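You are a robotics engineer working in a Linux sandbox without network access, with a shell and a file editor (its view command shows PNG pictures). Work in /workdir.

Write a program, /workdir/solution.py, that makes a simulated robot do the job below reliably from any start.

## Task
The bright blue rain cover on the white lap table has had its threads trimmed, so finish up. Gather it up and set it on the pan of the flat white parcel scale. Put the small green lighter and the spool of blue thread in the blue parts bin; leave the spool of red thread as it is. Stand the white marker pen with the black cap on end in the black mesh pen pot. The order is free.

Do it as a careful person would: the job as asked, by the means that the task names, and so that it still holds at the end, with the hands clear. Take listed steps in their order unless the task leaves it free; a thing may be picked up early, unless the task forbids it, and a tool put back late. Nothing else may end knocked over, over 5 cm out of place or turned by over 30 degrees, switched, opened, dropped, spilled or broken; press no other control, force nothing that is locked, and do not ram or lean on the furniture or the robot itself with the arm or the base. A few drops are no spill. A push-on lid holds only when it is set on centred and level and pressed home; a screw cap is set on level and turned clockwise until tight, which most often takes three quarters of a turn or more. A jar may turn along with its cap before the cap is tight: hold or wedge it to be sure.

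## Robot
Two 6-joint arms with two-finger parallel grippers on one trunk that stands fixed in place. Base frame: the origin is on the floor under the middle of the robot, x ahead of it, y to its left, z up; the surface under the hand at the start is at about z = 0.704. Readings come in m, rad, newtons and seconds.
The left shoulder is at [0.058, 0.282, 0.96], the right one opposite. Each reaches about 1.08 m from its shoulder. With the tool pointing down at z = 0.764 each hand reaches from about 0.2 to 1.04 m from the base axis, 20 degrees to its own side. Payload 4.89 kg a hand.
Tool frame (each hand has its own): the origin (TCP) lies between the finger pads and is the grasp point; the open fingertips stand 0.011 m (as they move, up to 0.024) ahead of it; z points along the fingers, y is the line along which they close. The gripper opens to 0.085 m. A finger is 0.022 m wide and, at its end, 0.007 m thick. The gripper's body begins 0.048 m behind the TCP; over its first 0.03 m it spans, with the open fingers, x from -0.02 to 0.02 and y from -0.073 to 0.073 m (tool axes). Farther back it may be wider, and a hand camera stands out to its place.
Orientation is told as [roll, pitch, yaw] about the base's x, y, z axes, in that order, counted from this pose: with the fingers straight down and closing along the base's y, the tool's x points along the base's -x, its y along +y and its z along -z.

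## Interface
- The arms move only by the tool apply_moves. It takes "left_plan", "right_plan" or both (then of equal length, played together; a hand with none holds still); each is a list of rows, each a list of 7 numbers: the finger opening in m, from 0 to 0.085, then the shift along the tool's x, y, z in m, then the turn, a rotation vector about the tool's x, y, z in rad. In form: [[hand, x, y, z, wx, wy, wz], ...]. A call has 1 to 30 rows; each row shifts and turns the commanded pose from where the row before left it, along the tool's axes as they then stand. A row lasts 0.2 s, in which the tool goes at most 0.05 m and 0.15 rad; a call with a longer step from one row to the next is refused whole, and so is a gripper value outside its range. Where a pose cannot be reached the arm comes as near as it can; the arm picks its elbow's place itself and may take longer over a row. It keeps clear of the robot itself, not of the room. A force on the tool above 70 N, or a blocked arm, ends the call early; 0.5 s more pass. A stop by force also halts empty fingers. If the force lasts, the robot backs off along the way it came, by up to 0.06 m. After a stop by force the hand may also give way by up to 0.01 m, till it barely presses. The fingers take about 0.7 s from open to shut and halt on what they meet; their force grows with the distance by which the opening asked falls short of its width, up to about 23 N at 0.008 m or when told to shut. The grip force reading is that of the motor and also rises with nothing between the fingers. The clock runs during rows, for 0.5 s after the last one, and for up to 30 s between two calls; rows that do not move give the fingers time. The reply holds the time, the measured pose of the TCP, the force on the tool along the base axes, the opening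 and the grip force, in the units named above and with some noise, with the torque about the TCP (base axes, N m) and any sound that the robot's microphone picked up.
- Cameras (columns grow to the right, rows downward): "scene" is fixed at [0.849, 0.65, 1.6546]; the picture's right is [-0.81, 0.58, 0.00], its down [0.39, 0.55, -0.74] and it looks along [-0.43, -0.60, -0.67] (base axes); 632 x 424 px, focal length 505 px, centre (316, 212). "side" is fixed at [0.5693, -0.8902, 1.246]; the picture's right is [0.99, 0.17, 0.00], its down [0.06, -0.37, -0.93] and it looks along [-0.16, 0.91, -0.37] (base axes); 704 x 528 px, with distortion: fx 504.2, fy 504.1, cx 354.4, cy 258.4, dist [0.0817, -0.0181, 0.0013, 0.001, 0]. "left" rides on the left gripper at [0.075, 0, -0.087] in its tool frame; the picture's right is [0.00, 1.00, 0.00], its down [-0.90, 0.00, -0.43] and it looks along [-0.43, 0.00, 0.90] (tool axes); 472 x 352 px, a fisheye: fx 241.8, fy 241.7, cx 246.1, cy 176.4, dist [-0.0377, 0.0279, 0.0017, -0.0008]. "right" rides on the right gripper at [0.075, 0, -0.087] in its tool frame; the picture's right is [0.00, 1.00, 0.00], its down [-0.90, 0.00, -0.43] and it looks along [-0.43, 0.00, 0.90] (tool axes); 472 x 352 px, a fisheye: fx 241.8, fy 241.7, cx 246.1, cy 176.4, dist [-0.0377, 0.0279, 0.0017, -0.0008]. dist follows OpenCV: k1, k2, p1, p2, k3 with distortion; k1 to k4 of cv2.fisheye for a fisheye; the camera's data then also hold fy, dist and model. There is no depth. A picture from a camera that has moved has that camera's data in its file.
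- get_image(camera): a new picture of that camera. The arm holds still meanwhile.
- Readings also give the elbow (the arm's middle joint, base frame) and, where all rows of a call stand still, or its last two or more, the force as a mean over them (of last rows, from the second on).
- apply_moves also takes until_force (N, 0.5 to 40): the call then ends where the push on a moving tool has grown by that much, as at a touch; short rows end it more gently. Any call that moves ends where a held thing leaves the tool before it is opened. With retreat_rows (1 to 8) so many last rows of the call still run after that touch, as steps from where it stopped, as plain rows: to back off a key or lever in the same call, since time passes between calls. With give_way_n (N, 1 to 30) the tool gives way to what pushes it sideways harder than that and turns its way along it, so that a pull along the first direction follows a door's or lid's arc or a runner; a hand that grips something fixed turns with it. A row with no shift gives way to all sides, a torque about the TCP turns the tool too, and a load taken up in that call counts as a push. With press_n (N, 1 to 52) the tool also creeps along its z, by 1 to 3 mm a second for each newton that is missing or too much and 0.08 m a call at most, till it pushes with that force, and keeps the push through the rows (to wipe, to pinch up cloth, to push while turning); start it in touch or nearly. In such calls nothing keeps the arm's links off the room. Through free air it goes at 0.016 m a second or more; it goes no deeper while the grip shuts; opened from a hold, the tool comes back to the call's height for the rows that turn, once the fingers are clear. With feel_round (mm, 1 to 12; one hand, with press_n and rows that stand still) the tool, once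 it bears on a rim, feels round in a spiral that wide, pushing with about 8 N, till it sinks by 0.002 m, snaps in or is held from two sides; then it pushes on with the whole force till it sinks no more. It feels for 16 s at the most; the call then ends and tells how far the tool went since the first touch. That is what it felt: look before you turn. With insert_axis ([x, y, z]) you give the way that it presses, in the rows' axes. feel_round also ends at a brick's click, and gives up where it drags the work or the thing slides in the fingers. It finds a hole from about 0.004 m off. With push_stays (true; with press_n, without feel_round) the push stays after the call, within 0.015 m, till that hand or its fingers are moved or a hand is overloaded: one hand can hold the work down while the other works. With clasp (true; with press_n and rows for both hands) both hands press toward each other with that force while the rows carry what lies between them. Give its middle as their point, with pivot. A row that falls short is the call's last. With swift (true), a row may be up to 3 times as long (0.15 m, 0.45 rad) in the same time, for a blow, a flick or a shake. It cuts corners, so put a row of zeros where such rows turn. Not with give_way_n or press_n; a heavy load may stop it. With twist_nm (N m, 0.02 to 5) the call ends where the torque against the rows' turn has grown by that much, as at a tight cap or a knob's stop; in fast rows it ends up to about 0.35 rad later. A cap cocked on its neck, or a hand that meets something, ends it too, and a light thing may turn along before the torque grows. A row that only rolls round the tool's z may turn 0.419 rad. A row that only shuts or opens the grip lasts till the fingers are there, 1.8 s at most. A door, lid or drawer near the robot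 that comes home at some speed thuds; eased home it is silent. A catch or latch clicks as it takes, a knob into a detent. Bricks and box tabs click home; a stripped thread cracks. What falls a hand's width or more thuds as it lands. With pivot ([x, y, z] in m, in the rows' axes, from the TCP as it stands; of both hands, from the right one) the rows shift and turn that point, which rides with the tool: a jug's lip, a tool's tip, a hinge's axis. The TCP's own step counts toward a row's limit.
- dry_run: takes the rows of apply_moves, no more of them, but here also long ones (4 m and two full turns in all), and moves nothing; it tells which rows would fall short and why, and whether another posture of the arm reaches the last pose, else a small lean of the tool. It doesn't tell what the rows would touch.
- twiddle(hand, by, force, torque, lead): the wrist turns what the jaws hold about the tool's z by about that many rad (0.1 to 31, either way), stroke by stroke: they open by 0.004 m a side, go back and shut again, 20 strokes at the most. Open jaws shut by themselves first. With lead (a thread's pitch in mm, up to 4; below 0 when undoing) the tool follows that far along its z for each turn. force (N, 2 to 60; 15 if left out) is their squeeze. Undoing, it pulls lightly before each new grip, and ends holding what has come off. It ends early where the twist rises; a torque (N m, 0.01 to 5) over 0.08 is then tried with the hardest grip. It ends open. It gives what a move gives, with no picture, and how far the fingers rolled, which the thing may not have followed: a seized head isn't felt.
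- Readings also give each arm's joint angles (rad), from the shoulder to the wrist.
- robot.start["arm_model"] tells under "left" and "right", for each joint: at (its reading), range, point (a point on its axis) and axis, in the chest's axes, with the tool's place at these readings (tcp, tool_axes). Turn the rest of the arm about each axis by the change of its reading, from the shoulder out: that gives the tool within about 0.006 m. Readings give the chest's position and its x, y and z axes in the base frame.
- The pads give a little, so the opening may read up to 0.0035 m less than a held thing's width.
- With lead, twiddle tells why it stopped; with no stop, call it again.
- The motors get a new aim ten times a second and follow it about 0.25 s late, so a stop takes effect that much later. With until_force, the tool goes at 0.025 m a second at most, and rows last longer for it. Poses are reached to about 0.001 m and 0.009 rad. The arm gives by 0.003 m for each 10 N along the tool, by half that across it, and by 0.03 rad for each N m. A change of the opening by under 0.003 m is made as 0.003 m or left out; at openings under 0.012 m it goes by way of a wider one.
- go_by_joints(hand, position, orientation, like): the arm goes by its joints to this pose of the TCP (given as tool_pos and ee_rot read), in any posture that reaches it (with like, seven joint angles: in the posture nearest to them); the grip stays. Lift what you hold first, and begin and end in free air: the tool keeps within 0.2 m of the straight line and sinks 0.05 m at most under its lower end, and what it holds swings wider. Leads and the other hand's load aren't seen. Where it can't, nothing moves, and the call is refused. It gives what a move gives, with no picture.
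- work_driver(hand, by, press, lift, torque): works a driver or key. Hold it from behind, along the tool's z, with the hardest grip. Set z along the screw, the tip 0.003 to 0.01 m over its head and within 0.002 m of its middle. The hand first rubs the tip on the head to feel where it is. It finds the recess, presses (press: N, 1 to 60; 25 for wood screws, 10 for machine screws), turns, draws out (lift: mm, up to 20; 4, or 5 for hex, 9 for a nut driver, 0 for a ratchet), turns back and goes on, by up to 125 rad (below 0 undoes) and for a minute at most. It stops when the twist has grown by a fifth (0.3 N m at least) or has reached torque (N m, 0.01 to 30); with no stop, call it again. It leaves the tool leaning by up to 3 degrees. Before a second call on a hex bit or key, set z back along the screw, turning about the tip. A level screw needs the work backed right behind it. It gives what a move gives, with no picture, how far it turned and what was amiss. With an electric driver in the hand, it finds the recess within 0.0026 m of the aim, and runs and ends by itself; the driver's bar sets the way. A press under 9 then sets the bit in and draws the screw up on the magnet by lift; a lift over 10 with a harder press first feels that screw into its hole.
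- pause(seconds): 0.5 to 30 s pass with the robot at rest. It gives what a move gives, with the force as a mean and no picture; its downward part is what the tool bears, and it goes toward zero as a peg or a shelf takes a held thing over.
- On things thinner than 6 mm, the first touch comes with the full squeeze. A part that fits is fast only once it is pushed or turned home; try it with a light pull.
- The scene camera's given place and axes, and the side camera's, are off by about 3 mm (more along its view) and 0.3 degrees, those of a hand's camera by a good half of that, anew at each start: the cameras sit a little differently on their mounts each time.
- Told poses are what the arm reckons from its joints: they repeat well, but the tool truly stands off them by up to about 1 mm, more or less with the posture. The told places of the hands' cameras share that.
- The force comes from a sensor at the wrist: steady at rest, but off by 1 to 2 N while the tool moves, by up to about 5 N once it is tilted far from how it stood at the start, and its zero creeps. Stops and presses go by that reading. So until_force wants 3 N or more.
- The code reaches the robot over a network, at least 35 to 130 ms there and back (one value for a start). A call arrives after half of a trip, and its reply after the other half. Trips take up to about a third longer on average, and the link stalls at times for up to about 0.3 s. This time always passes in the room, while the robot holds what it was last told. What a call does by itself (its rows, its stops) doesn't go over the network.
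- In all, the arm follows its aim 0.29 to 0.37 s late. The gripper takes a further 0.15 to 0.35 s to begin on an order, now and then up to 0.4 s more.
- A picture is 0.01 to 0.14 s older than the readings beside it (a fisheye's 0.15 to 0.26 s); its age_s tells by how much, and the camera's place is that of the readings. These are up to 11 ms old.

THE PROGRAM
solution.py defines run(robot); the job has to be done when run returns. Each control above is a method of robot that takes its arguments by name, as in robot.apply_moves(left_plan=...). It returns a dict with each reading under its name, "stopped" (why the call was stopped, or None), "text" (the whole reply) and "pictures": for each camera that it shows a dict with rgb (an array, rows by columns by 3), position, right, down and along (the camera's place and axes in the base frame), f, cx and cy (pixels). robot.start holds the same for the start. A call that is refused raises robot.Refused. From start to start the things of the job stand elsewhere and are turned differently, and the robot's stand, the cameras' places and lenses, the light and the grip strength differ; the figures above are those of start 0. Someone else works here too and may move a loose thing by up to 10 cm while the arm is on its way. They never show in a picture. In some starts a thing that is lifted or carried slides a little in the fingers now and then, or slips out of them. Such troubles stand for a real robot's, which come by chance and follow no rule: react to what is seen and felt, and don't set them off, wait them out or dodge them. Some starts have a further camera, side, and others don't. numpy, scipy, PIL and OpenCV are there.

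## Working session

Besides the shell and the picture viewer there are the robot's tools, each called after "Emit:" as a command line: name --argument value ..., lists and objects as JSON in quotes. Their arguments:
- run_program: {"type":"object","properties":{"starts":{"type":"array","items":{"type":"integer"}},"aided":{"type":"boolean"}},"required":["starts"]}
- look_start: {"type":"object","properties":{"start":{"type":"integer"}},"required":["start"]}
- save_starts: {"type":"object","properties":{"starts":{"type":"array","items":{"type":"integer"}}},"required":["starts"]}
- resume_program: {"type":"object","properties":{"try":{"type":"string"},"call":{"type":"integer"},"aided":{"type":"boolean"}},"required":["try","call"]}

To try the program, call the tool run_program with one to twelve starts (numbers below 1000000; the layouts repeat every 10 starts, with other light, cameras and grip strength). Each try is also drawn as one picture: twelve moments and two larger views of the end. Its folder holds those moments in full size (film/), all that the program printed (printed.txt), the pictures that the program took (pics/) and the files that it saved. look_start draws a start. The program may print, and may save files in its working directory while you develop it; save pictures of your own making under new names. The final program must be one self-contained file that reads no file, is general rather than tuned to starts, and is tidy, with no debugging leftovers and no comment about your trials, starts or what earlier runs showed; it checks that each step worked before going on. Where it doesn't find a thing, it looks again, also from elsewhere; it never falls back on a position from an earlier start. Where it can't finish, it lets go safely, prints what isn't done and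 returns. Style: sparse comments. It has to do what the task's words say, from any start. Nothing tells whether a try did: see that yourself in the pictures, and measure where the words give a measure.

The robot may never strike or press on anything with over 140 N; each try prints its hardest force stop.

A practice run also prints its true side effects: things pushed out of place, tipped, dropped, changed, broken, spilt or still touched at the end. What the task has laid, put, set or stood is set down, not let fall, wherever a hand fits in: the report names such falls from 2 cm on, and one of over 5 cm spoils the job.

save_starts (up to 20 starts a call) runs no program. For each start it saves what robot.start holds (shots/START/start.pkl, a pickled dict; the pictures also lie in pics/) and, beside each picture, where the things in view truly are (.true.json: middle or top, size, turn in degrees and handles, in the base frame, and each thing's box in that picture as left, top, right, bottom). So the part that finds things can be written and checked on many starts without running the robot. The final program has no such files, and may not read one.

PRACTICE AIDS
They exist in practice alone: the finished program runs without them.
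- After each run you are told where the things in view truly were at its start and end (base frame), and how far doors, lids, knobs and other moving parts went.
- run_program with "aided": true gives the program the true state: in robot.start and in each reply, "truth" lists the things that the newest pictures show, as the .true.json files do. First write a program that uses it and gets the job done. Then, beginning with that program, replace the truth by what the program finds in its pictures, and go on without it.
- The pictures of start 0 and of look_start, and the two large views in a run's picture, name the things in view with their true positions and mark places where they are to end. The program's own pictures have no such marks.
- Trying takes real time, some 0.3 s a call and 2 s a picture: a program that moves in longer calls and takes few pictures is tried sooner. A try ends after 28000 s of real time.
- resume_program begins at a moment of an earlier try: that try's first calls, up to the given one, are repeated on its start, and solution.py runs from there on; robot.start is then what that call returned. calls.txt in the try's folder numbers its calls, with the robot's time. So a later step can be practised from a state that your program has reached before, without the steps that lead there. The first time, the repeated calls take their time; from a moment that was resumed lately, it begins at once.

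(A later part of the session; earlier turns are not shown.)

```bash
cd /workdir && cat solution.py | head -520
```

```text
"""Tidy the bench: lighter and blue spool into the bin, marker into the pot, cover onto the scale."""
from dataclasses import dataclass
from functools import lru_cache, partial
from itertools import combinations, product

import cv2
import numpy as np
from scipy import ndimage, optimize
from scipy.spatial import ConvexHull
from scipy.spatial.transform import Rotation

HANDS = ("left", "right")
SIDE = {"left": 1, "right": -1}
UP = np.array([0.0, 0.0, 1.0])
TOOL_DOWN = np.diag([-1.0, 1.0, -1.0])
CAMERA = np.array([0.075, 0.0, -0.087])
OPEN = 0.085
SURFACE = 0.704
TRUNK = 0.27
FOREARM_END = 8
NOTHING = np.zeros((0, 4))
AREA = ((0.15, 1.2), (-0.85, 0.85))

# Sizes of the things, in metres.
BIN_HALF, BIN_HIGH, BIN_LIP, BIN_FLOOR = (0.116, 0.0725), 0.124, 0.065, 0.007
POT_RADIUS, POT_HIGH, POT_FLOOR = 0.039, 0.098, 0.007
PEN_HALF, PEN_RADIUS = 0.0675, 0.009
SPOOL_RADIUS, SPOOL_HIGH = 0.014, 0.043
SCALE_HALF, SCALE_HIGH, PAN_HALF, PAN_SHIFT = (0.11, 0.085), 0.018, 0.072, 0.018


class Trouble(Exception):
    """A step did not work."""


def heading(yaw):
    return np.stack([np.cos(yaw), np.sin(yaw), np.zeros_like(yaw, dtype=float)], -1)


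def bearing(v):
    return np.arctan2(v[..., 1], v[..., 0])


def unit(v):
    return v / (np.linalg.norm(v, axis=-1, keepdims=True) + 1e-9)


def wrap(angle):
    return (angle + np.pi) % (2 * np.pi) - np.pi


def turn(rotvec):
    return Rotation.from_rotvec(rotvec).as_matrix()


def ramp(value, low, high):
    return np.clip((value - low) / (high - low), 0, 1)


def apart(a, b):
    return float(np.hypot(a[0] - b[0], a[1] - b[1]))


def at_height(point, z):
    return np.array([point[0], point[1], z])


@dataclass
class Thing:
    """Where a thing is: the middle of its foot and the heading of its long axis."""
    kind: str
    foot: np.ndarray
    yaw: float = 0.0
    score: float = 0.0

    def world(self, local):
        return self.foot + np.asarray(local) @ turn(UP * self.yaw).T

    def local(self, points):
        return (np.asarray(points) - self.foot) @ turn(UP * self.yaw)


# ---------------------------------------------------------------- pictures

def colour_cast(rgb):
    """The picture's colour cast, judged from its nearly grey pixels."""
    some = rgb[::4, ::4].reshape(-1, 3).astype(np.float32)
    some = some[(some.mean(1) > 50) & (some.max(1) < 245)] + 1
    tint, cast = np.log(some / some.mean(1, keepdims=True)), np.zeros(3)
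    for spread in (0.25, 0.12, 0.06):
        grey = tint[np.abs(tint - cast).max(1) < spread]
        if len(grey) > 200:
            cast = np.median(grey, 0)
    return np.exp(cast).astype(np.float32)


def colour_layer(rgb, name):
    if name == "colour":
        return np.log(rgb + 12)
    if name == "light":
        return np.log(rgb.mean(2) + 15)
    r, g, b = np.moveaxis(cv2.GaussianBlur(rgb, (0, 0), 0.6), -1, 0)
    if name == "green":
        return ramp((g - np.maximum(r, b)) / (g + 10), 0.08, 0.3)
    if name == "red":
        return ramp((r - np.maximum(g, b)) / (r + 10), 0.2, 0.45)
    if name == "pale":
        return ramp(np.ptp([r, g, b], axis=0) / (g + 10), 0.3, 0.18)
    vivid = ramp((b - np.maximum(r, g)) / (b + 10), 0.52, 0.62)
    if name == "vivid":
        return vivid
    depth, hue = {"blue": ((0.2, 0.32), (-0.03, 0.04)), "bluish": ((0.12, 0.2), (-0.06, 0))}[name]
    return ramp((b - g) / (b + 10), *depth) * ramp((g - r) / (b + 10), *hue) * (1 - vivid)


class View:
    """A picture as colour layers that can be read at points of the room; NaN where nothing is seen."""

    def __init__(self, pic, opening=OPEN, held=NOTHING):
        self.pic, self.eye = pic, np.asarray(pic["position"], float)
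        self.axes = np.array([pic["right"], pic["down"], pic["along"]], float)
        self.fisheye, self.cast = pic.get("model") == "fisheye", colour_cast(pic["rgb"])
        self.hidden = np.zeros(pic["rgb"].shape[:2], np.uint8)
        if self.fisheye:
            v, u = np.indices(self.hidden.shape)
            u, v = np.abs(u - pic["cx"]) / pic["f"], (v - pic["cy"]) / pic["f"]
            between, beside = (u < (opening / 2 - 0.004) / 0.135) & (v < 0.48), (u > 0.25 + 3.7 * opening) & (v < 0.28)
            self.hidden[~((v < 0.07 + 0.6 * opening) | between | beside) | (np.hypot(u, v) > 1.0)] = 1
            for ball in held:
                size = 1.4 * pic["f"] * ball[3] / np.linalg.norm(ball[:3] - self.eye)
                cv2.circle(self.hidden, self.pixel(ball[:3]).astype(int).tolist(), int(size) + 3, 1, -1)

    @lru_cache(maxsize=60)
    def layer(self, name):
        image = colour_layer(self.pic["rgb"].astype(np.float32) / self.cast, name)
        image[self.hidden > 0] = np.nan
        return image

    def pixel(self, points):
        x, y, z = np.moveaxis(((points - self.eye) @ self.axes.T).astype(np.float32), -1, 0)
        k = [float(c) for c in self.pic.get("dist", np.zeros(5))]
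        if self.fisheye:
            r = np.hypot(x, y) + 1e-9
            t = np.arctan2(r, z)
            s = t * t
            gain = t * (1 + s * (k[0] + s * (k[1] + s * (k[2] + s * k[3])))) / r
            u, v = x * gain, y * gain
        else:
            x, y = x / np.maximum(z, 1e-3), y / np.maximum(z, 1e-3)
            s = np.minimum(x * x + y * y, 1.5)
            gain = 1 + s * (k[0] + s * (k[1] + s * k[4]))
            u = x * gain + 2 * k[2] * x * y + k[3] * (s + 2 * x * x)
            v = y * gain + k[2] * (s + 2 * y * y) + 2 * k[3] * x * y
        return np.stack([self.pic["cx"] - 0.5 + self.pic["f"] * u,
                         self.pic["cy"] - 0.5 + self.pic.get("fy", self.pic["f"]) * v], -1).astype(np.float32)

    def read(self, layer, points):
        uv = self.pixel(points)
        flat = uv.ndim < 3
        values = cv2.remap(self.layer(layer), uv.reshape(1, -1, 2) if flat else uv, None, cv2.INTER_LINEAR,
                           borderMode=cv2.BORDER_CONSTANT, borderValue=(np.nan,) * 3)
        return values[0] if flat else values


def grid(area, z, step):
    x, y = np.meshgrid(*(np.arange(low, high, step) for low, high in area), indexing="ij")
    return np.stack([x, y, np.full_like(x, z)], -1)


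def around(point, radius):
    return (point[0] - radius, point[0] + radius), (point[1] - radius, point[1] + radius)


def middle(stack):
    """Median over the first axis, which is sorted in place, of what is not NaN; zero where all is."""
    stack.sort(0)
    count = np.isfinite(stack).sum(0)[None]
    low, high = (np.take_along_axis(stack, np.maximum(i, 0), 0)[0] for i in ((count - 1) // 2, count // 2))
    return np.nan_to_num((low + high) / 2)


def smooth(image, size):
    seen = np.isfinite(image)
    blurred = cv2.blur(np.nan_to_num(image), (size, size)) / (cv2.blur(seen.astype(np.float32), (size, size)) + 1e-6)
    return np.where(seen, blurred, np.nan).astype(np.float32)


def plan_view(views, layer, points):
    """What the views agree on in a level plane."""
    maps = np.empty((len(views), *points.shape[:2]), np.float32)
    for image, view in zip(maps, views):
        image[:] = view.read(layer, points)
        if layer == "light":
            image -= smooth(image, int(0.35 / (points[1, 0, 0] - points[0, 0, 0])))
    return middle(maps)


def peaks(score, points, count, spacing):
    """The best separate places of a score map, as (index, point, score)."""
    score, found = score.copy(), []
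    for _ in range(count):
        i = np.unravel_index(score.argmax(), score.shape)
        found.append((i, points[i], float(score[i])))
        score[np.linalg.norm(points - points[i], axis=-1) < spacing] = -np.inf
    return found


def polish(score, thing, size):
    """The thing at the nearby pose that has the best score."""
    def moved(d):
        return Thing(thing.kind, thing.foot + [d[0], d[1], 0], thing.yaw + d[2] / size)

    best = optimize.minimize(lambda d: -score(moved(d)), np.zeros(3), method="Nelder-Mead",
                             options={"initial_simplex": np.vstack([np.zeros(3), 0.06 * size * np.eye(3)]),
                                      "xatol": 1e-4, "fatol": 1e-3, "maxfev": 200})
    thing = moved(best.x)
    thing.score = -float(best.fun)
    return thing


# ---------------------------------------------------------------- things

def slab(x, y, x0, x1, half, round_by=0.0):
    """Signed distance to a rectangle with rounded corners."""
    dx, dy = np.abs(x - (x0 + x1) / 2) - (x1 - x0) / 2 + round_by, np.abs(y) - half + round_by
    return np.hypot(np.maximum(dx, 0), np.maximum(dy, 0)) + np.minimum(np.maximum(dx, dy), 0) - round_by


@dataclass
class Pattern:
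    """How a thing looks from above: patches (x0, x1, y, half width, rounding, value) on one layer."""
    layer: str
    height: float
    half: tuple
    patches: list
    step: float
    turns: np.ndarray
    faint: float = 0.1
    bulge: float = 0.0

    def paint(self, x, y, soft):
        image = np.zeros(x.shape)
        for x0, x1, y0, half, round_by, value in self.patches:
            image += (value - image) * ramp(slab(x, y - y0, x0, x1, half, round_by), soft, -soft)
        return image

    def scan(self, image, yaw):
        """Correlation with a plan view at every place, for one heading."""
        n = int(np.hypot(*self.half) / self.step) + 1
        x, y, _ = np.moveaxis(grid([(-n, n + 1)] * 2, 0, 1) * self.step @ turn(UP * yaw), -1, 0)
        window = (np.abs(x) < self.half[0]) & (np.abs(y) < self.half[1])
        model = self.paint(x, y, self.step)
        model = (model - model[window].mean()) / model[window].std()
        weight = window / window.sum()
        spread = cv2.filter2D(image ** 2, -1, weight) - cv2.filter2D(image, -1, weight) ** 2
        return cv2.filter2D(image, -1, weight * model) / np.sqrt(np.maximum(spread, 0) + self.faint ** 2)

    def fit(self, views, thing):
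        local = grid([(-h, h) for h in self.half], self.height, self.step / 2).reshape(-1, 3)
        model = self.paint(local[:, 0], local[:, 1], 0.0015)

        def score(pose):
            scores = []
            for view in views:
                facing = pose.local(view.eye) * [0, 1, 1]
                values = view.read(self.layer, pose.world(local + self.bulge * unit(facing)))
                seen = np.isfinite(values)
                if seen.mean() > 0.8:
                    a, b = values[seen] - values[seen].mean(), model[seen] - model[seen].mean()
                    scores.append((a * b).mean() / b.std() / np.hypot(a.std(), self.faint))
            return np.mean(sorted(scores)[len(scores) // 3:]) if scores else 0.0

        thing = polish(score, thing, self.half[0])
        thing.yaw *= len(self.turns) > 1
        return thing


HALF_TURN, FULL_TURN = np.radians(np.arange(0, 180, 7.5)), np.radians(np.arange(0, 360, 7.5))
PATTERNS = {
    "lighter": Pattern("green", 0.01, (0.047, 0.026), [(-0.033, 0.033, 0, 0.012, 0, 1)], 0.003, HALF_TURN),
    "marker": Pattern("light", PEN_RADIUS, (0.075, 0.018),
                      [(-0.0675, 0.0675, 0, 0.009, 0, -0.9), (-0.0595, 0.02, 0, 0.0085, 0, 1)], 0.0025, FULL_TURN,
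                      faint=0.15, bulge=0.007),
    "scale": Pattern("light", SCALE_HIGH, (0.128, 0.103),
                     [(-0.11, 0.11, 0, 0.085, 0.02, 1), (-0.099, -0.074, 0, 0.03, 0, 0.2),
                      (-0.095, -0.077, -0.055, 0.009, 0.009, -1)], 0.005, FULL_TURN),
    "spool": Pattern("light", SPOOL_HIGH, (0.019, 0.019),
                     [(-0.014, 0.014, 0, 0.014, 0.014, 1), (-0.0035, 0.0035, 0, 0.0035, 0.0035, -0.5)], 0.002, [0.0]),
    "lying spool": Pattern("blue", SPOOL_RADIUS, (0.03, 0.025), [(-0.018, 0.018, 0, 0.0125, 0, 1)], 0.002, HALF_TURN),
    "bin": Pattern("blue", BIN_HIGH / 2, (0.16, 0.12), [(-0.116, 0.116, 0, 0.075, 0, 1)], 0.008, HALF_TURN),
}


def find_pattern(kind, views, area, floor, count=3):
    pattern = PATTERNS[kind]
    points = grid(area, floor + pattern.height, pattern.step)
    image = plan_view(views, pattern.layer, points)
    best, yaws = np.full(image.shape, -np.inf), np.zeros(image.shape)
    for yaw in pattern.turns:
        score = pattern.scan(image, yaw)
        best, yaws = np.maximum(best, score), np.where(score > best, yaw, yaws)
    return [Thing(kind, at_height(point, floor), float(yaws[i]), score)
            for i, point, score in peaks(best, points, count, pattern.half[0])]


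def find_flat(kind, views, area, floor):
    return [PATTERNS[kind].fit(views, thing) for thing in find_pattern(kind, views, area, floor)]


def bin_outline(view, thing):
    """The bin's walls and floor, drawn into a view."""
    (l, w), h = BIN_HALF, BIN_HIGH
    faces = [[(-l, s * w, 0), (l, s * w, 0), (l, s * w, h), (-l, s * w, h)] for s in (-1, 1)]
    faces += [[(x, -w, 0), (x, w, 0), (x, w, top), (x, -w, top)] for x, top in ((-l, h), (l, BIN_LIP))]
    faces += [[(l, s * w, 0), (l, s * (w - 0.009), 0), (l, s * (w - 0.009), h), (l, s * w, h)] for s in (-1, 1)]
    faces += [[(-l, -w, 0), (l, -w, 0), (l, w, 0), (-l, w, 0)]]
    faces = np.array(faces)
    edges = np.linspace(faces, np.roll(faces, -1, 1), 6, endpoint=False, axis=2).reshape(len(faces), -1, 3)
    rows, columns = view.hidden.shape
    image = np.zeros((2 * rows, 2 * columns), np.uint8)
    for polygon in np.clip(view.pixel(thing.world(edges)), -1500, 1500):
        cv2.fillPoly(image, [np.round(16 * (2 * polygon + 0.5)).astype(np.int32)], 255, shift=4)
    return cv2.resize(image, (columns, rows), interpolation=cv2.INTER_AREA).astype(np.float32) / 255


def fit_bin(views, guess, turned=0.0):
    masks = []
    for view in views:
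        blue = view.layer("bluish")
        near = (cv2.dilate(bin_outline(view, guess), np.ones((31, 31))) > 0) & np.isfinite(blue)
        solid = ndimage.binary_erosion(ndimage.binary_fill_holes(view.layer("blue") > 0.5))
        if near.sum() > 1500:
            masks.append((view, near, np.maximum(blue, solid)[near]))

    def overlap(pose):
        pairs = [(bin_outline(view, pose)[near], blue) for view, near, blue in masks]
        return np.mean([(a * b).sum() / (np.maximum(a, b).sum() + 1) for a, b in pairs]) if pairs else 0.0

    return polish(overlap, Thing("bin", guess.foot, guess.yaw + turned), 0.12)


def find_bin(views, area, floor):
    guess = find_pattern("bin", views, area, floor, 1)[0]
    return [fit_bin(views, guess, i * np.pi / 2) for i in range(4)]


def roundness(image, radius, step):
    """How well the edges of a plan view follow a circle about each place."""
    gx, gy = np.gradient(cv2.GaussianBlur(image, (0, 0), 0.7))
    along, across, energy = (cv2.GaussianBlur(np.nan_to_num(part), (0, 0), 0.9)
                             for part in (gx * gx - gy * gy, 2 * gx * gy, gx * gx + gy * gy))
    n = int(radius / step) + 4
    x, y = np.indices((2 * n + 1,) * 2) - n
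    ring, angle = ramp(np.abs(np.hypot(x, y) - radius / step), 1.5, 0.5), 2 * np.arctan2(y, x)
    ring /= ring.sum()
    return (cv2.filter2D(along / (energy + 4e-4), -1, ring * np.cos(angle))
            + cv2.filter2D(across / (energy + 4e-4), -1, ring * np.sin(angle)))


def find_pot(views, area, floor):
    """The pot shows as two equal circles, the rim right over the bottom."""
    step, marks = 0.002, []
    for height in (POT_HIGH - 0.001, POT_FLOOR):
        points, total, count = grid(area, floor + height, step), 0.0, 0.0
        for view in views:
            image = view.read("light", points)
            total = total + roundness(image, POT_RADIUS - 0.001, step)
            count = count + cv2.blur(np.isfinite(image).astype(np.float32), (41, 41))
        marks.append(np.maximum(total, 0) / np.maximum(count, min(2, len(views))))
    score = np.sqrt(marks[0] * (marks[0] + 2 * ndimage.maximum_filter(marks[1], 3)) / 3)
    return [Thing("pot", at_height(point, floor), 0.0, value) for _, point, value in peaks(score, points, 3, 0.05)]


def thread_spots(colour, views, area, floor):
    """Small spots of a thread's colour that stay put from view to view."""
    points = grid(area, floor + SPOOL_RADIUS, 0.003)
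    total, weight = 0.0, 0.5
    for view in views:
        image = view.read(colour, points)
        ray = points - view.eye
        slant = ramp(np.hypot(ray[..., 0], ray[..., 1]) / np.abs(ray[..., 2]), 0.2, 0.6)
        spot = np.nan_to_num(smooth(image, 4) - 1.5 * smooth(image, 25))
        total = total + np.maximum(spot, -0.2)
        weight = weight + np.isfinite(image) * np.maximum(slant, spot)
    return [point for _, point, _ in peaks(total / weight, points, 5, 0.05)]


def level(views, layer, thing, local):
    """The usual value of a layer on some points of a thing."""
    return float(middle(np.array([view.read(layer, thing.world(local)) for view in views]).ravel()))


def find_spool(colour, views, area, floor):
    """A standing spool is a white disc over coloured thread; a fallen one is thread between white ends."""
    spots, found = thread_spots(colour, views, area, floor), []
    tops = find_pattern("spool", views, area, floor)
    tops += [find_pattern("spool", views, around(spot, 0.03), floor, 1)[0] for spot in spots]
    for top in tops:
        spool, shown = PATTERNS["spool"].fit(views, top), []
        for view in views:
            front = spool.foot + 0.012 * heading(bearing(view.eye - spool.foot))
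            side = view.read(colour, front + np.outer(np.arange(0.004, 0.036, 0.003), UP))
            if np.isfinite(side).all():
                shown.append(np.sort(side)[-4:].mean())
        spool.score *= ramp(max(shown, default=0), 0.1, 0.4)
        found.append(spool)
    for spot in spots if colour == "blue" else ():
        spool = PATTERNS["lying spool"].fit(views, find_pattern("lying spool", views, around(spot, 0.04), floor, 1)[0])
        thread = level(views, "light", spool, [(x, 0, 0.024) for x in (-0.01, 0, 0.01)])
        ends = [max(level(views, "light", spool, [(end * x, y, 0.024) for y in (-0.005, 0, 0.005)])
                    for x in (0.018, 0.02, 0.022)) for end in (-1, 1)]
        spool.score *= 0.9 * ramp(min(ends) - thread, 0.1, 0.4)
        found.append(spool)
    return found


def prove_marker(views, pen):
    """A white barrel, lighter than what lies on both sides, between a black tail and a long, glossy cap."""
    def light(x0, x1, y=0.0):
        return level(views, "light", pen, [(x, y, PEN_RADIUS) for x in np.linspace(x0, x1, 9)])

    def streaks(x0, x1):
        across = np.array([light(x0, x1, y) for y in np.linspace(-0.016, 0.016, 17)])
        return np.ptp(across - np.linspace(across[0], across[-1], 17))

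    barrel, cap = light(-0.052, 0.013), min(light(0.027, 0.06, y) for y in (-0.005, 0, 0.005))
    tail = min(light(x, x) for x in np.arange(-0.072, -0.057, 0.002))
    sides = max(light(-0.052, 0.013, y) for y in (-0.016, 0.016))
    proof = min(ramp(barrel - cap, 0.3, 0.6), ramp(barrel - tail, 0.1, 0.35), ramp(barrel - sides, 0.04, 0.2))
    gloss = ramp(streaks(0.032, 0.06) - streaks(-0.1, -0.072), -0.3, 0.3)
    pen.score *= (0.6 + 0.4 * proof * (tail > 0)) * (0.82 + 0.18 * gloss)
    return pen


def find_marker(views, area, floor):
    """Each barrel is tried with the cap at either end, and counts for less where that stays in doubt."""
    found = []
    for pen in find_pattern("marker", views, area, floor, 5):
        ways = pen, Thing("marker", pen.world([-0.04, 0, 0]), pen.yaw + np.pi)
        worse, pen = sorted((prove_marker(views, refit(views, way)) for way in ways), key=lambda t: t.score)
        pen.score = min(pen.score, 0.51 + 1.5 * (pen.score - worse.score))
        found.append(pen)
    return found


def cover_patches(views, area, z):
    """The cover-blue patches that the views agree on in a level plane, each as its points."""
    points = grid(area, z, 0.005)
    maps = np.array([view.read("vivid", points) for view in views])
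    share = np.nansum(maps, 0) / np.maximum(np.isfinite(maps).sum(0), min(3, len(views)))
    blue = ndimage.binary_fill_holes(ndimage.binary_closing(share > 0.55, iterations=3))
    labels, count = ndimage.label(ndimage.binary_opening(blue, iterations=2))
    return [patch for patch in (points[labels == i + 1] for i in range(count)) if len(patch) > 150]


def lies_in_bin(name, view, box):
    """Whether the green of the lighter or the white of a spool shows on the bin's floor."""
    points = box.world(grid([(0.012 - h, h - 0.012) for h in BIN_HALF], BIN_FLOOR + 0.015, 0.002))
    share = (BIN_HIGH - BIN_FLOOR - 0.015) / (view.eye[2] - points[..., 2:])
    in_sight = (np.abs(box.local(points + share * (view.eye - points))[..., :2]) < np.array(BIN_HALF) - 0.004).all(-1)
    if name == "lighter":
        shown = view.read("green", points) > 0.4
    else:
        light = view.read("light", points)
        shown = (view.read("pale", points) > 0.5) & (light > middle(light.ravel()) + 0.35)
    return (shown & in_sight).sum() * 0.002 ** 2 > (4e-4 if name == "lighter" else 6e-5)


def stands_in_pot(views, pot):
    """Whether a white barrel with a black upper end rises from the pot's bottom, the same in all views."""
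    spots = grid([(-0.032, 0.033)] * 2, 0, 0.004).reshape(-1, 3)
    spots = spots[np.linalg.norm(spots, axis=1) < 0.032]
    feet = spots[:, None, None] + POT_FLOOR * UP
    along = unit(spots[:, None] + POT_HIGH * UP - feet)

    def light(view, stretch, offsets):
        lines = pot.foot + feet + np.arange(*stretch, 0.005)[:, None] * along
        across = unit(np.cross(lines - view.eye, along))
        values = [view.read("light", (lines + y * across).reshape(len(spots), -1, 3)) for y in offsets]
        return np.reshape(values, (len(offsets), len(spots) ** 2, -1))

    def proof(view, barrel, end):
        white = light(view, barrel, (-0.004, 0, 0.004)).min(0)
        ridge = white - light(view, barrel, (-0.0125, 0.0125)).max(0)
        black = light(view, end, (-0.004, 0, 0.004)).max(0).mean(1)
        ridge, white = (np.sort(np.nan_to_num(values), 1)[:, -6:].mean(1) for values in (ridge, white))
        return np.nan_to_num(np.minimum(ridge, (white - black) / 2))

    cap_up, cap_down = ((0.02, 0.076), (0.1, 0.131)), ((0.055, 0.111), (0.13, 0.136))
    return any(np.min([proof(view, *way) for view in views], 0).max() > 0.16 for way in (cap_up, cap_down))


FINDERS = {
    "scale": (partial(find_flat, "scale"), 0.65),
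    "bin": (find_bin, 0.75),
    "pot": (find_pot, 0.48),
    "lighter": (partial(find_flat, "lighter"), 0.74),
    "spool": (partial(find_spool, "blue"), 0.55),
    "red spool": (partial(find_spool, "red"), 0.45),
    "marker": (find_marker, 0.62),
}


def refit(views, thing):
    return fit_bin(views, thing) if thing.kind == "bin" else PATTERNS[thing.kind].fit(views, thing)


def find(name, views, area, floor, slack=0.0):
    """The likely places of a thing, best first."""
    finder, enough = FINDERS[name]
    return sorted((t for t in finder(views, area, floor) if t.score >= enough - slack), key=lambda t: -t.score)


# ---------------------------------------------------------------- the room

def surface_points(views):
    """Points of textured surfaces, from a sweep of level planes through the views."""
    points, match = [], []
    for z in SURFACE + np.arange(-0.06, 0.415, 0.01):
        plane, total, squares, count = grid(AREA, z, 0.005).astype(np.float32), 0.0, 0.0, 0.0
```

```bash
cd /workdir && sed -n 520,960p solution.py
```

```text
        plane, total, squares, count = grid(AREA, z, 0.005).astype(np.float32), 0.0, 0.0, 0.0
        for view in views:
            image = view.read("colour", plane)
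            seen = cv2.erode(np.isfinite(image[..., 0]).astype(np.float32), np.ones((7, 7)))
            image = cv2.GaussianBlur(np.nan_to_num(image), (0, 0), 0.7)
            image -= cv2.blur(image, (7, 7))
            energy = np.einsum("ijk,ijk->ij", image, image)
            gain = seen / np.sqrt(cv2.blur(energy, (7, 7)) + 0.004)
            total, squares, count = total + image * gain[..., None], squares + energy * gain ** 2, count + seen
        pairs = np.einsum("ijk,ijk->ij", total, total) - squares
        agreed = cv2.blur(pairs, (7, 7)) / (count * (count - 1) + 12)
        points.append(plane[agreed > 0.15])
        match.append(agreed[agreed > 0.15])
    points, match = np.concatenate(points), np.concatenate(match)
    votes, vetoes = np.zeros(len(points)), np.zeros(len(points))
    for view in views:
        shape = view.hidden.shape
        u, v = np.clip(view.pixel(points).astype(int), 0, np.array(shape[::-1]) - 1).T
        seen = (view.hidden[v, u] == 0) & (u > 0) & (v > 0)
        best = np.zeros(shape, np.float32)
        np.maximum.at(best, (v, u), match)
        best = cv2.dilate(best, np.ones((3, 3)))[v, u]
        votes += seen & (match > 0.8 * best)
        vetoes += seen & (match <= 0.8 * best)
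    View.layer.cache_clear()
    return points[(votes >= 4) & (votes >= vetoes)]


def commonest(heights, default):
    if len(heights) < 50:
        return default
    values, counts = np.unique(heights, return_counts=True)
    return float(heights[np.abs(heights - values[counts.argmax()]) < 0.015].mean())


# Solids of the things as (x0, x1, y, half width, rounding, top).
SOLIDS = {
    "bin": [(-0.117, 0.117, y, 0.003, 0, BIN_HIGH) for y in (-0.072, 0.072)]
           + [(0.111, 0.117, y, 0.006, 0, BIN_HIGH) for y in (-0.068, 0.068)]
           + [(-0.118, -0.105, 0, 0.075, 0, BIN_HIGH), (0.11, 0.118, 0, 0.075, 0, BIN_LIP)],
    "pot": [(-0.04, 0.04, 0, 0.04, 0.04, POT_HIGH)],
    "scale": [(-0.11, 0.11, 0, 0.085, 0.02, SCALE_HIGH)],
    "lighter": [(-0.048, 0.048, 0, 0.012, 0, 0.012)],
    "marker": [(-PEN_HALF, PEN_HALF, 0, PEN_RADIUS, 0, 2 * PEN_RADIUS)],
    "spool": [(-0.014, 0.014, 0, 0.014, 0.014, SPOOL_HIGH)],
    "lying spool": [(-0.022, 0.022, 0, 0.014, 0, 2 * SPOOL_RADIUS)],
    "standing marker": [(-0.05, 0.05, 0, 0.05, 0.05, 0.145)],
    "heap": [(-0.085, 0.085, 0, 0.085, 0.085, 0.08)],
}


class Room:
    """The heights of bench and lap table, the tall clutter and the things that were found."""

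    def __init__(self, views):
        points = surface_points(views)
        z = points[:, 2]
        self.floor = commonest(z[z < SURFACE + 0.08], SURFACE) - 0.003
        self.shelf = commonest(z[z > self.floor + 0.15], self.floor + 0.25)
        self.things = {}
        self.corner = np.array([AREA[0][0] - 0.3, AREA[1][0] - 0.1, self.floor])
        self.table = points[(np.abs(z - self.shelf) < 0.03) & (points[:, 0] > TRUNK)]
        tall = np.round((points[(z > self.floor + 0.14) & (points[:, 0] > TRUNK)] - self.corner) / 0.01).astype(int)
        count = np.zeros((150, 190, 70), np.float32)
        np.add.at(count, tuple(tall.T), 1)
        solid = (count > 0) & (ndimage.uniform_filter(count, 3) * 27 > 14)
        lumps, _ = ndimage.label(ndimage.maximum_filter(solid, 3))
        solid &= np.bincount(lumps.ravel(), (count * solid).ravel())[lumps] > 20
        solid = np.logical_or.accumulate(solid[..., ::-1], 2)[..., ::-1]
        self.field = 0.01 * (ndimage.distance_transform_edt(~solid) - ndimage.distance_transform_edt(solid))

    def clutter_gap(self, points, radii):
        cells = np.moveaxis((points - self.corner) / 0.01, -1, 0)
        return (ndimage.map_coordinates(self.field, cells, order=1, mode="nearest") - radii).min(-1)

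    def overhang(self, points):
        """How far points lie outside the stretch of bench between the things that stand on it."""
        feet = [thing.foot + 0.03 * heading(yaw) for thing in self.things.values() for yaw in np.arange(6.0)]
        edges = ConvexHull(np.vstack(feet + [np.median(self.table, 0)])[:, :2]).equations
        return (points[:, :2] @ edges[:, :2].T + edges[:, 2]).max(1)

    def thing_gap(self, points, radii, ignore=()):
        gap = np.full(points.shape[:-2], 1.0)
        for name, thing in self.things.items():
            if name not in ignore:
                x, y, z = np.moveaxis(thing.local(points), -1, 0)
                for x0, x1, y0, half, round_by, top in SOLIDS[thing.kind]:
                    out, over = slab(x, y - y0, x0, x1, half, round_by), z - top
                    away = np.hypot(np.maximum(out, 0), np.maximum(over, 0)) + np.minimum(np.maximum(out, over), 0)
                    gap = np.minimum(gap, (away - radii).min(-1))
        return gap


# ---------------------------------------------------------------- the arms

def attitude(yaw, lean=0.0, toward=None):
    """Tool axes, turned by yaw from the start pose, then with the fingertips leaning toward a heading."""
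    yaw, lean, toward = np.broadcast_arrays(yaw, lean, yaw if toward is None else toward)
    return turn(lean[..., None] * heading(toward - np.pi / 2)) @ turn(yaw[..., None] * UP) @ TOOL_DOWN


def tip(opening):
    """How far the fingertips stand ahead of the TCP."""
    return 0.024 - 2.3 * (opening - 0.01) ** 2


def tcp_height(axes, opening):
    """Height of the TCP over a surface that the fingertips touch."""
    return tip(opening) * -axes[..., 2, 2] + 0.011 * np.abs(axes[..., 2, 0]) \
        + (opening / 2 + 0.007) * np.abs(axes[..., 2, 1])


def hand_balls(opening):
    """The hand as balls (x, y, z, radius) in the tool's axes."""
    balls = [(0, 0, z, 0.04) for z in (-0.125, -0.15, -0.18)] + [(0, 0, z, 0.052) for z in (-0.21, -0.25, -0.28)]
    balls += [(0.08, 0, -0.097, 0.023), (0.052, 0, -0.112, 0.009)] + [(-0.042, 0, z, 0.019) for z in (-0.092, -0.108)]
    for s in (-1, 1):
        balls += [(x, s * (opening / 2 + 0.004), tip(opening) - z, 0.005)
                  for x in (-0.007, 0.007) for z in (0.005, 0.02)]
        balls += [(0, s * (opening / 2 + 0.018), tip(opening) - 0.049, 0.013), (0, s * 0.018, -0.072, 0.023),
                  (0, s * (0.04 + 0.3 * opening), -0.048, 0.01),
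                  (0, s * (0.058 + 0.05 * opening), -0.063 - 0.25 * opening, 0.007)]
    return np.array(balls)


class Arm:
    """One arm: its geometry, its readings and its moves. A pose is (position, axes) of the TCP."""

    def __init__(self, robot, name):
        self.robot, self.name, self.reply = robot, name, robot.start
        self.order, self.load, self.hanging = OPEN, NOTHING, NOTHING
        model = robot.start["arm_model"][name]
        point, across = np.array(model["point"]), np.array(model["axis"][1])
        self.base = point[0] + robot.start["chest position"]
        self.offsets = (point - point[0]) @ across
        flat = point - np.outer(self.offsets, across)
        self.upper, self.fore = np.linalg.norm(flat[[3, 4]] - flat[[1, 3]], axis=1)
        self.wrist = abs((point[6] - point[4]) @ model["axis"][5])
        self.hand = (model["tcp"] - point[5]) @ np.array(model["tool_axes"])[:, 2]
        self.limits = np.array(model["range"])[[1, 3, 4]]

    @property
    def pose(self):
        axes = Rotation.from_euler("xyz", self.reply[f"{self.name}_ee_rot"]).as_matrix() @ TOOL_DOWN
        return np.array(self.reply[f"{self.name}_tool_pos"]), axes

    @property
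    def opening(self):
        return self.reply[f"{self.name}_grip_width"]

    def facing(self, point):
        """Heading of the arm's plane when the wrist is at a point."""
        v = point - self.base
        return bearing(v) - np.arcsin(np.clip(self.offsets[6] / np.hypot(v[..., 0], v[..., 1]), -1, 1))

    def posture(self, position, axes):
        """For poses: how far (rad) they stay from the joints' ends, and the links as balls."""
        centre = position - self.hand * axes[..., 2]
        angle = self.facing(centre)
        ahead, across = heading(angle), heading(angle + np.pi / 2)
        link = np.cross(axes[..., 2], across)
        bent = np.linalg.norm(link, axis=-1)
        link /= bent[..., None] + 1e-9
        wrist = centre - self.wrist * link
        out, up = ((wrist - self.base) * ahead).sum(-1), wrist[..., 2] - self.base[2]
        cosine = (out ** 2 + up ** 2 - self.upper ** 2 - self.fore ** 2) / (2 * self.upper * self.fore)
        bend = np.arccos(np.clip(cosine, -1, 1))
        lift = np.arctan2(out, up) - np.arctan2(self.fore * np.sin(bend), self.upper + self.fore * np.cos(bend))
        nod = lift + bend + np.pi / 2 - np.arctan2((link * ahead).sum(-1), link[..., 2])
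        roll = np.arccos(np.clip(-(axes[..., 0] * link).sum(-1), -1, 1))
        room = [np.minimum(q - low, high - q) for q, (low, high) in zip((lift, bend, nod), self.limits)]
        slack = np.min(room + [2.95 - roll, bent - 0.2, 5 * (((centre - self.base) * ahead).sum(-1) - 0.09)], 0)
        elbow = self.base + self.upper * (np.sin(lift)[..., None] * ahead + np.cos(lift)[..., None] * UP)
        end = wrist + (self.offsets[3] - self.offsets[6]) * across
        balls = [self.base + t * (elbow - self.base) + self.offsets[1] * across for t in (0.6, 0.8, 1)]
        balls += [(1 - t) * (elbow + self.offsets[3] * across) + t * end for t in np.linspace(0, 1, 6)]
        return slack, np.stack(balls + [wrist, (wrist + end) / 2], -2)

    def balls(self, position, axes, opening, load=None):
        """Centres and radii of links, hand and load at poses."""
        local = np.vstack([hand_balls(opening), self.load if load is None else load])
        links = self.posture(position, axes)[1]
        centres = [links, position[..., None, :] + local[:, :3] @ np.swapaxes(axes, -1, -2),
                   position[..., None, :] + self.hanging[:, :3]]
        radii = np.concatenate([np.full(links.shape[-2], 0.06), local[:, 3], self.hanging[:, 3]])
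        return np.concatenate(centres, -2), radii

    def within_reach(self, position, axes):
        """The position, drawn in toward the shoulder or out from it as far as needed."""
        out = heading(bearing(position - self.base))
        for shift in sorted(np.arange(-0.5, 0.25, 0.01), key=abs):
            if self.posture(position + shift * out, axes)[0] > 0.25:
                return position + shift * out
        return position

    def between(self, a, b, shares):
        """Poses on the way from a to b that keep the wrist from winding up."""
        ends = []
        for position, axes in (a, b):
            swing = np.cross(-UP, axes[:, 2])
            swing *= np.arccos(np.clip(-axes[2, 2], -1, 1)) / (np.linalg.norm(swing) + 1e-9)
            facing = self.facing(position - self.hand * axes[:, 2])
            ends.append([*position, *swing, facing + wrap(bearing(-(turn(-swing) @ axes)[:, 0]) - facing)])
        ends = np.array(ends)
        mixed = ends[0] + np.outer(shares, ends[1] - ends[0])
        return mixed[:, :3], turn(mixed[:, 3:6]) @ turn(np.outer(mixed[:, 6], UP)) @ TOOL_DOWN

    def rows(self, a, b, shares, opening=None):
        positions, axes = self.between(a, b, shares)
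        shifts = np.einsum("nji,nj->ni", axes[:-1], np.diff(positions, axis=0))
        turns = Rotation.from_matrix(np.swapaxes(axes[:-1], 1, 2) @ axes[1:]).as_rotvec()
        return np.column_stack([np.full(len(shifts), self.order if opening is None else opening), shifts, turns])

    def eased_rows(self, goal, step=0.048, at_least=2):
        rough = self.rows(self.pose, goal, np.linspace(0, 1, 21))
        longest = max(np.linalg.norm(rough[:, 1:4], axis=1).max() / step,
                      np.linalg.norm(rough[:, 4:], axis=1).max() / 0.14)
        t = np.linspace(0, 1, max(at_least, int(20 * 1.5 * longest) + 1) + 1)
        return self.rows(self.pose, goal, t * t * (3 - 2 * t))

    def play(self, rows, **options):
        """Runs rows and tells why they were stopped, if they were."""
        for i in range(0, len(rows), 30):
            self.reply = self.robot.apply_moves(**{f"{self.name}_plan": np.asarray(rows)[i:i + 30].tolist()}, **options)
            if self.reply["stopped"]:
                return self.reply["stopped"]
        return None

    def move(self, position, axes=None):
        goal = np.asarray(position), self.pose[1] if axes is None else axes
        for _ in range(2):
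            stopped = self.play(self.eased_rows(goal, 0.048 if self.order > 0.01 else 0.035))
            if stopped or np.linalg.norm(self.reply[f"{self.name}_wrist_force"]) > 20:
                raise Trouble(f"the {self.name} hand was stopped: {stopped or 'it presses on something'}")
            if np.linalg.norm(self.pose[0] - goal[0]) < 0.012:
                return
        raise Trouble(f"the {self.name} hand does not get there")

    def feel(self, position, axes=None, force=4.0):
        """Goes slowly toward a place and tells whether it touched something on the way."""
        goal = np.asarray(position), self.pose[1] if axes is None else axes
        count = int(np.linalg.norm(goal[0] - self.pose[0]) / 0.005) + 2
        return bool(self.play(self.rows(self.pose, goal, np.linspace(0, 1, count + 1)), until_force=force))

    def fingers(self, opening):
        self.order = opening
        self.play([[opening, 0, 0, 0, 0, 0, 0]] * 2)
        return self.opening

    def can_follow(self, poses, opening):
        """Asks the robot whether it gets through these poses without meeting itself."""
        poses = [self.pose] + list(poses)
        shares = np.linspace(0, 1, min(5, 30 // (len(poses) - 1)) + 1)
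        rows = np.vstack([self.rows(a, b, shares, opening) for a, b in zip(poses, poses[1:])])
        try:
            return "fall short" not in self.robot.dry_run(**{f"{self.name}_plan": rows.tolist()})["text"]
        except self.robot.Refused:
            return False

    def picture(self):
        position, axes = self.pose
        held = np.column_stack([position + self.load[:, :3] @ axes.T, self.load[:, 3]])
        return View(self.robot.get_image(camera=self.name)["pictures"][self.name], self.opening, held)


# ---------------------------------------------------------------- the job

# Where each hand takes pictures of the bench, as (x, y to its own side, z, lean); it rests at the last.
SURVEY = [(0.3, 0.14, 1.2, 0), (0.27, 0.16, 1.33, 0.2), (0.28, 0.38, 1.33, 0.2), (0.32, 0.36, 1.24, 0),
          (0.3, 0.6, 1.33, 0.25), (0.42, 0.55, 1.24, 0), (0.48, 0.58, 1.34, -0.2), (0.45, 0.33, 1.32, -0.15),
          (0.52, 0.33, 1.2, 0), (0.42, 0.14, 1.36, 0), (0.55, 0.13, 1.26, 0.1), (0.64, 0.18, 1.34, 0.35),
          (0.72, 0.25, 1.27, 0.25), (0.62, 0.38, 1.36, 0.3), (0.6, 0.52, 1.32, 0.15)]
BODIES = {
    "lighter": [(x, y, 0.006, 0.006) for x in np.linspace(-0.04, 0.04, 5) for y in (-0.006, 0.006)],
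    "spool": [(0, 0, z, SPOOL_RADIUS) for z in (0.014, 0.029)],
    "lying spool": [(x, 0, SPOOL_RADIUS, SPOOL_RADIUS) for x in (-0.008, 0.008)],
    "marker": [(x, 0, PEN_RADIUS, PEN_RADIUS) for x in np.linspace(-1, 1, 9) * (PEN_HALF - PEN_RADIUS)],
}
HANGING_COVER = np.array([(0, 0, -0.07, 0.08), (0, 0, -0.13, 0.07)])
ALL_ROUND = np.radians(np.arange(0, 360, 15))
HOVER, OVER_BIN, OVER_POT = 0.09, 0.15, 0.125
READY, AJAR, RELEASE, TWIRL = 0.05, 0.045, 0.016, 2.5


def options(*ranges):
    return np.array(list(product(*ranges)), float).T


def lookout(arm, x, y, z, lean):
    return np.array([x, y * SIDE[arm.name], z]), attitude(0.0, lean)


class Job:
    def __init__(self, robot):
        self.robot = robot
        self.arms = [Arm(robot, name) for name in HANDS]
        self.room, self.views, self.guesses, self.setbacks, self.weighings = None, [], {}, 0, 0
        self.taken, self.taken_from, self.cover, self.in_bin = None, None, None, {}

    # ------------------------------------------------------------ getting about

    def cost(self, arm, position, axes, opening, ignore=(), load=None, margin=0.02):
        """How awkward and how near to things poses are; from 100 on they are of no use."""
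        slack = arm.posture(position, axes)[0]
        points, radii = arm.balls(position, axes, opening, load)
        near, tall = self.room.thing_gap(points, radii, ignore), self.room.clutter_gap(points, radii)
        low = (points[..., 2] - radii - self.room.floor)[..., radii > 0.015].min(-1)
        front = (points[..., 0] - radii)[..., FOREARM_END:].min(-1)
        return (100 * (slack < 0.12) + 10 * ramp(slack, 0.3, 0.1) + ramp(slack, 0.8, 0.3) + 6 * ramp(front, 0.18, 0.1)
                + 100 * (np.minimum(near, low) < 0.001) + 20 * ramp(np.minimum(near, low), margin, 0) ** 2
                + 30 * ramp(tall, 0.03 + margin, -0.02) ** 2)

    def descent_cost(self, arm, position, axes, opening, height, ignore=(), load=None):
        return np.max([self.cost(arm, position + z * UP, axes, opening, ignore, load)
                       for z in np.linspace(0, height, int(height / 0.02) + 2)], 0)

    def route(self, arm, start, goal):
        """The poses to go through: straight if that is clear, else over the top."""
        routes = [[goal]]
        for z in np.arange(min(start[0][2], goal[0][2]) + 0.04, 1.34, 0.04):
            over = [(arm.within_reach(at_height(p, z), axes), axes) for p, axes in (start, goal) if z > p[2]]
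            routes.append(over + [goal])

        def price(route):
            total, worst = 0.0, 0.0
            for a, b in zip([start] + route, route):
                length = np.linalg.norm(b[0] - a[0]) + 0.1 * Rotation.from_matrix(a[1].T @ b[1]).magnitude()
                positions, axes = arm.between(a, b, np.linspace(0, 1, 11 + int(length / 0.015)))
                tips = positions[:, None] + np.vstack([(0, 0, 0.03, 0), arm.load])[:, :3] @ np.swapaxes(axes, 1, 2)
                scraping = 100 * ramp(tips[..., 2].min(1) - self.room.floor, 0.04, 0.01)
                costs = self.cost(arm, positions, axes, arm.opening, margin=0.04) + scraping
                total += 0.1 + length * (1 + costs.mean())
                worst = max(worst, costs.max())
            return total + 0.2 * worst

        return sorted(routes, key=price)

    def travel(self, arm, position, axes):
        self.make_way_for(arm)
        routes = self.route(arm, arm.pose, (position, axes))
        for route in routes[:6]:
            if arm.can_follow(route, arm.order):
                for pose in route:
                    arm.move(*pose)
                return
        raise Trouble(f"the {arm.name} hand finds no way")

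    def parking(self, arm):
        return lookout(arm, *SURVEY[-1])

    def make_way_for(self, arm):
        for other in self.arms:
            if other is not arm:
                self.park(other)

    def park(self, arm):
        if np.linalg.norm(arm.pose[0] - self.parking(arm)[0]) > 0.02:
            for pose in self.route(arm, arm.pose, self.parking(arm))[0]:
                arm.move(*pose)

    def nearest_arm(self, point):
        return min(self.arms, key=lambda arm: apart(point, arm.base)
                   - 0.1 * (np.linalg.norm(arm.pose[0] - self.parking(arm)[0]) > 0.02))

    # ------------------------------------------------------------ looking

    def move_both(self, goals):
        count = max(len(arm.eased_rows(goal)) for arm, goal in zip(self.arms, goals))
        rows = [arm.eased_rows(goal, at_least=count) for arm, goal in zip(self.arms, goals)]
        for i in range(0, count, 30):
            reply = self.robot.apply_moves(left_plan=rows[0][i:i + 30].tolist(), right_plan=rows[1][i:i + 30].tolist())
            for arm in self.arms:
                arm.reply = reply
            if reply["stopped"]:
                raise Trouble(reply["stopped"])

    def survey(self):
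        """Pictures of the whole bench from high up, and from them the likely places of all things."""
        for arm in self.arms:
            arm.order = OPEN
            if self.room:
                self.park(arm)
        self.move_both([(at_height(arm.pose[0], max(arm.pose[0][2], 1.15)), arm.pose[1]) for arm in self.arms])
        self.views = []
        for stop in SURVEY:
            self.move_both([lookout(arm, *stop) for arm in self.arms])
            self.views += [arm.picture() for arm in self.arms]
        self.room = self.room or Room(self.views)
        for name in FINDERS:
            self.guesses[name] = find(name, self.views, AREA, self.room.floor, 0.12)
            if self.guesses[name] and name not in self.room.things:
                self.note(name, self.guesses[name][0])

    def fixed_views(self):
        return [View(self.robot.get_image(camera=name)["pictures"][name])
                for name in self.robot.start["pictures"] if name not in HANDS]

    def look(self, arm, target, distance, swing, lean, others=()):
        """A picture of a point from a free place, past any load, and from another direction than the other views."""
        turned, leaning, aside = options(np.radians(np.arange(-140, 141, 20)), lean + np.arange(-0.3, 0.7, 0.1),
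                                         (-0.35, 0.35) if len(arm.load) else (0,))
        axes = attitude(arm.facing(target) + turned, leaning)
        sight = np.einsum("nij,nj->ni", axes, [-0.24, 0, 0.97] + np.outer(aside, [0, 1, 0]))
        position = target - distance * sight - axes @ CAMERA
        cost = (self.cost(arm, position, axes, arm.order, margin=0.04) + np.abs(turned - swing)
                + 4 * np.abs(leaning - lean) + 6 * ramp(lean - leaning, 0.1, 0.3))
        for view in others:
            cost += 6 * ramp(np.linalg.norm(sight - unit(target - view.eye), axis=1), 0.35, 0.15)
        if len(arm.load):
            cost += 8 * ramp(self.room.overhang(position + axes @ arm.load[:, :3].mean(0)), -0.08, 0.08)
        for i in np.argsort(cost)[:5]:
            try:
                self.travel(arm, position[i], axes[i])
                return arm.picture()
            except Trouble:
                if len(arm.load) and not self.holds(arm):
                    raise
        raise Trouble(f"the {arm.name} hand finds no place to look from")

    def note(self, name, thing):
        self.room.things[name] = thing
        if name == "bin":
            for content, (local, yaw, kind) in self.in_bin.items():
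                self.room.things[content] = Thing(kind, thing.world(local), thing.yaw + yaw)

    def spot(self, name, views, near, slack=0.0):
        """Finds a thing again in new pictures, near a place."""
        area = around(near, 0.3 if name in ("bin", "scale") else 0.19)
        found = find(name, views, area, self.room.floor, slack)
        if not found:
            return None
        scale = self.room.things.get("scale")
        if scale and name in BODIES and (np.abs(scale.local(found[0].foot)[:2]) < SCALE_HALF).all():
            found = find(name, views, area, self.room.floor + SCALE_HIGH, slack) or found
        self.note(name, found[0])
        return found[0]

    def locate(self, name, arm=None):
        """Looks closely at a thing where it was last seen, then from elsewhere, then everywhere."""
        for again in (False, True):
            if again:
```

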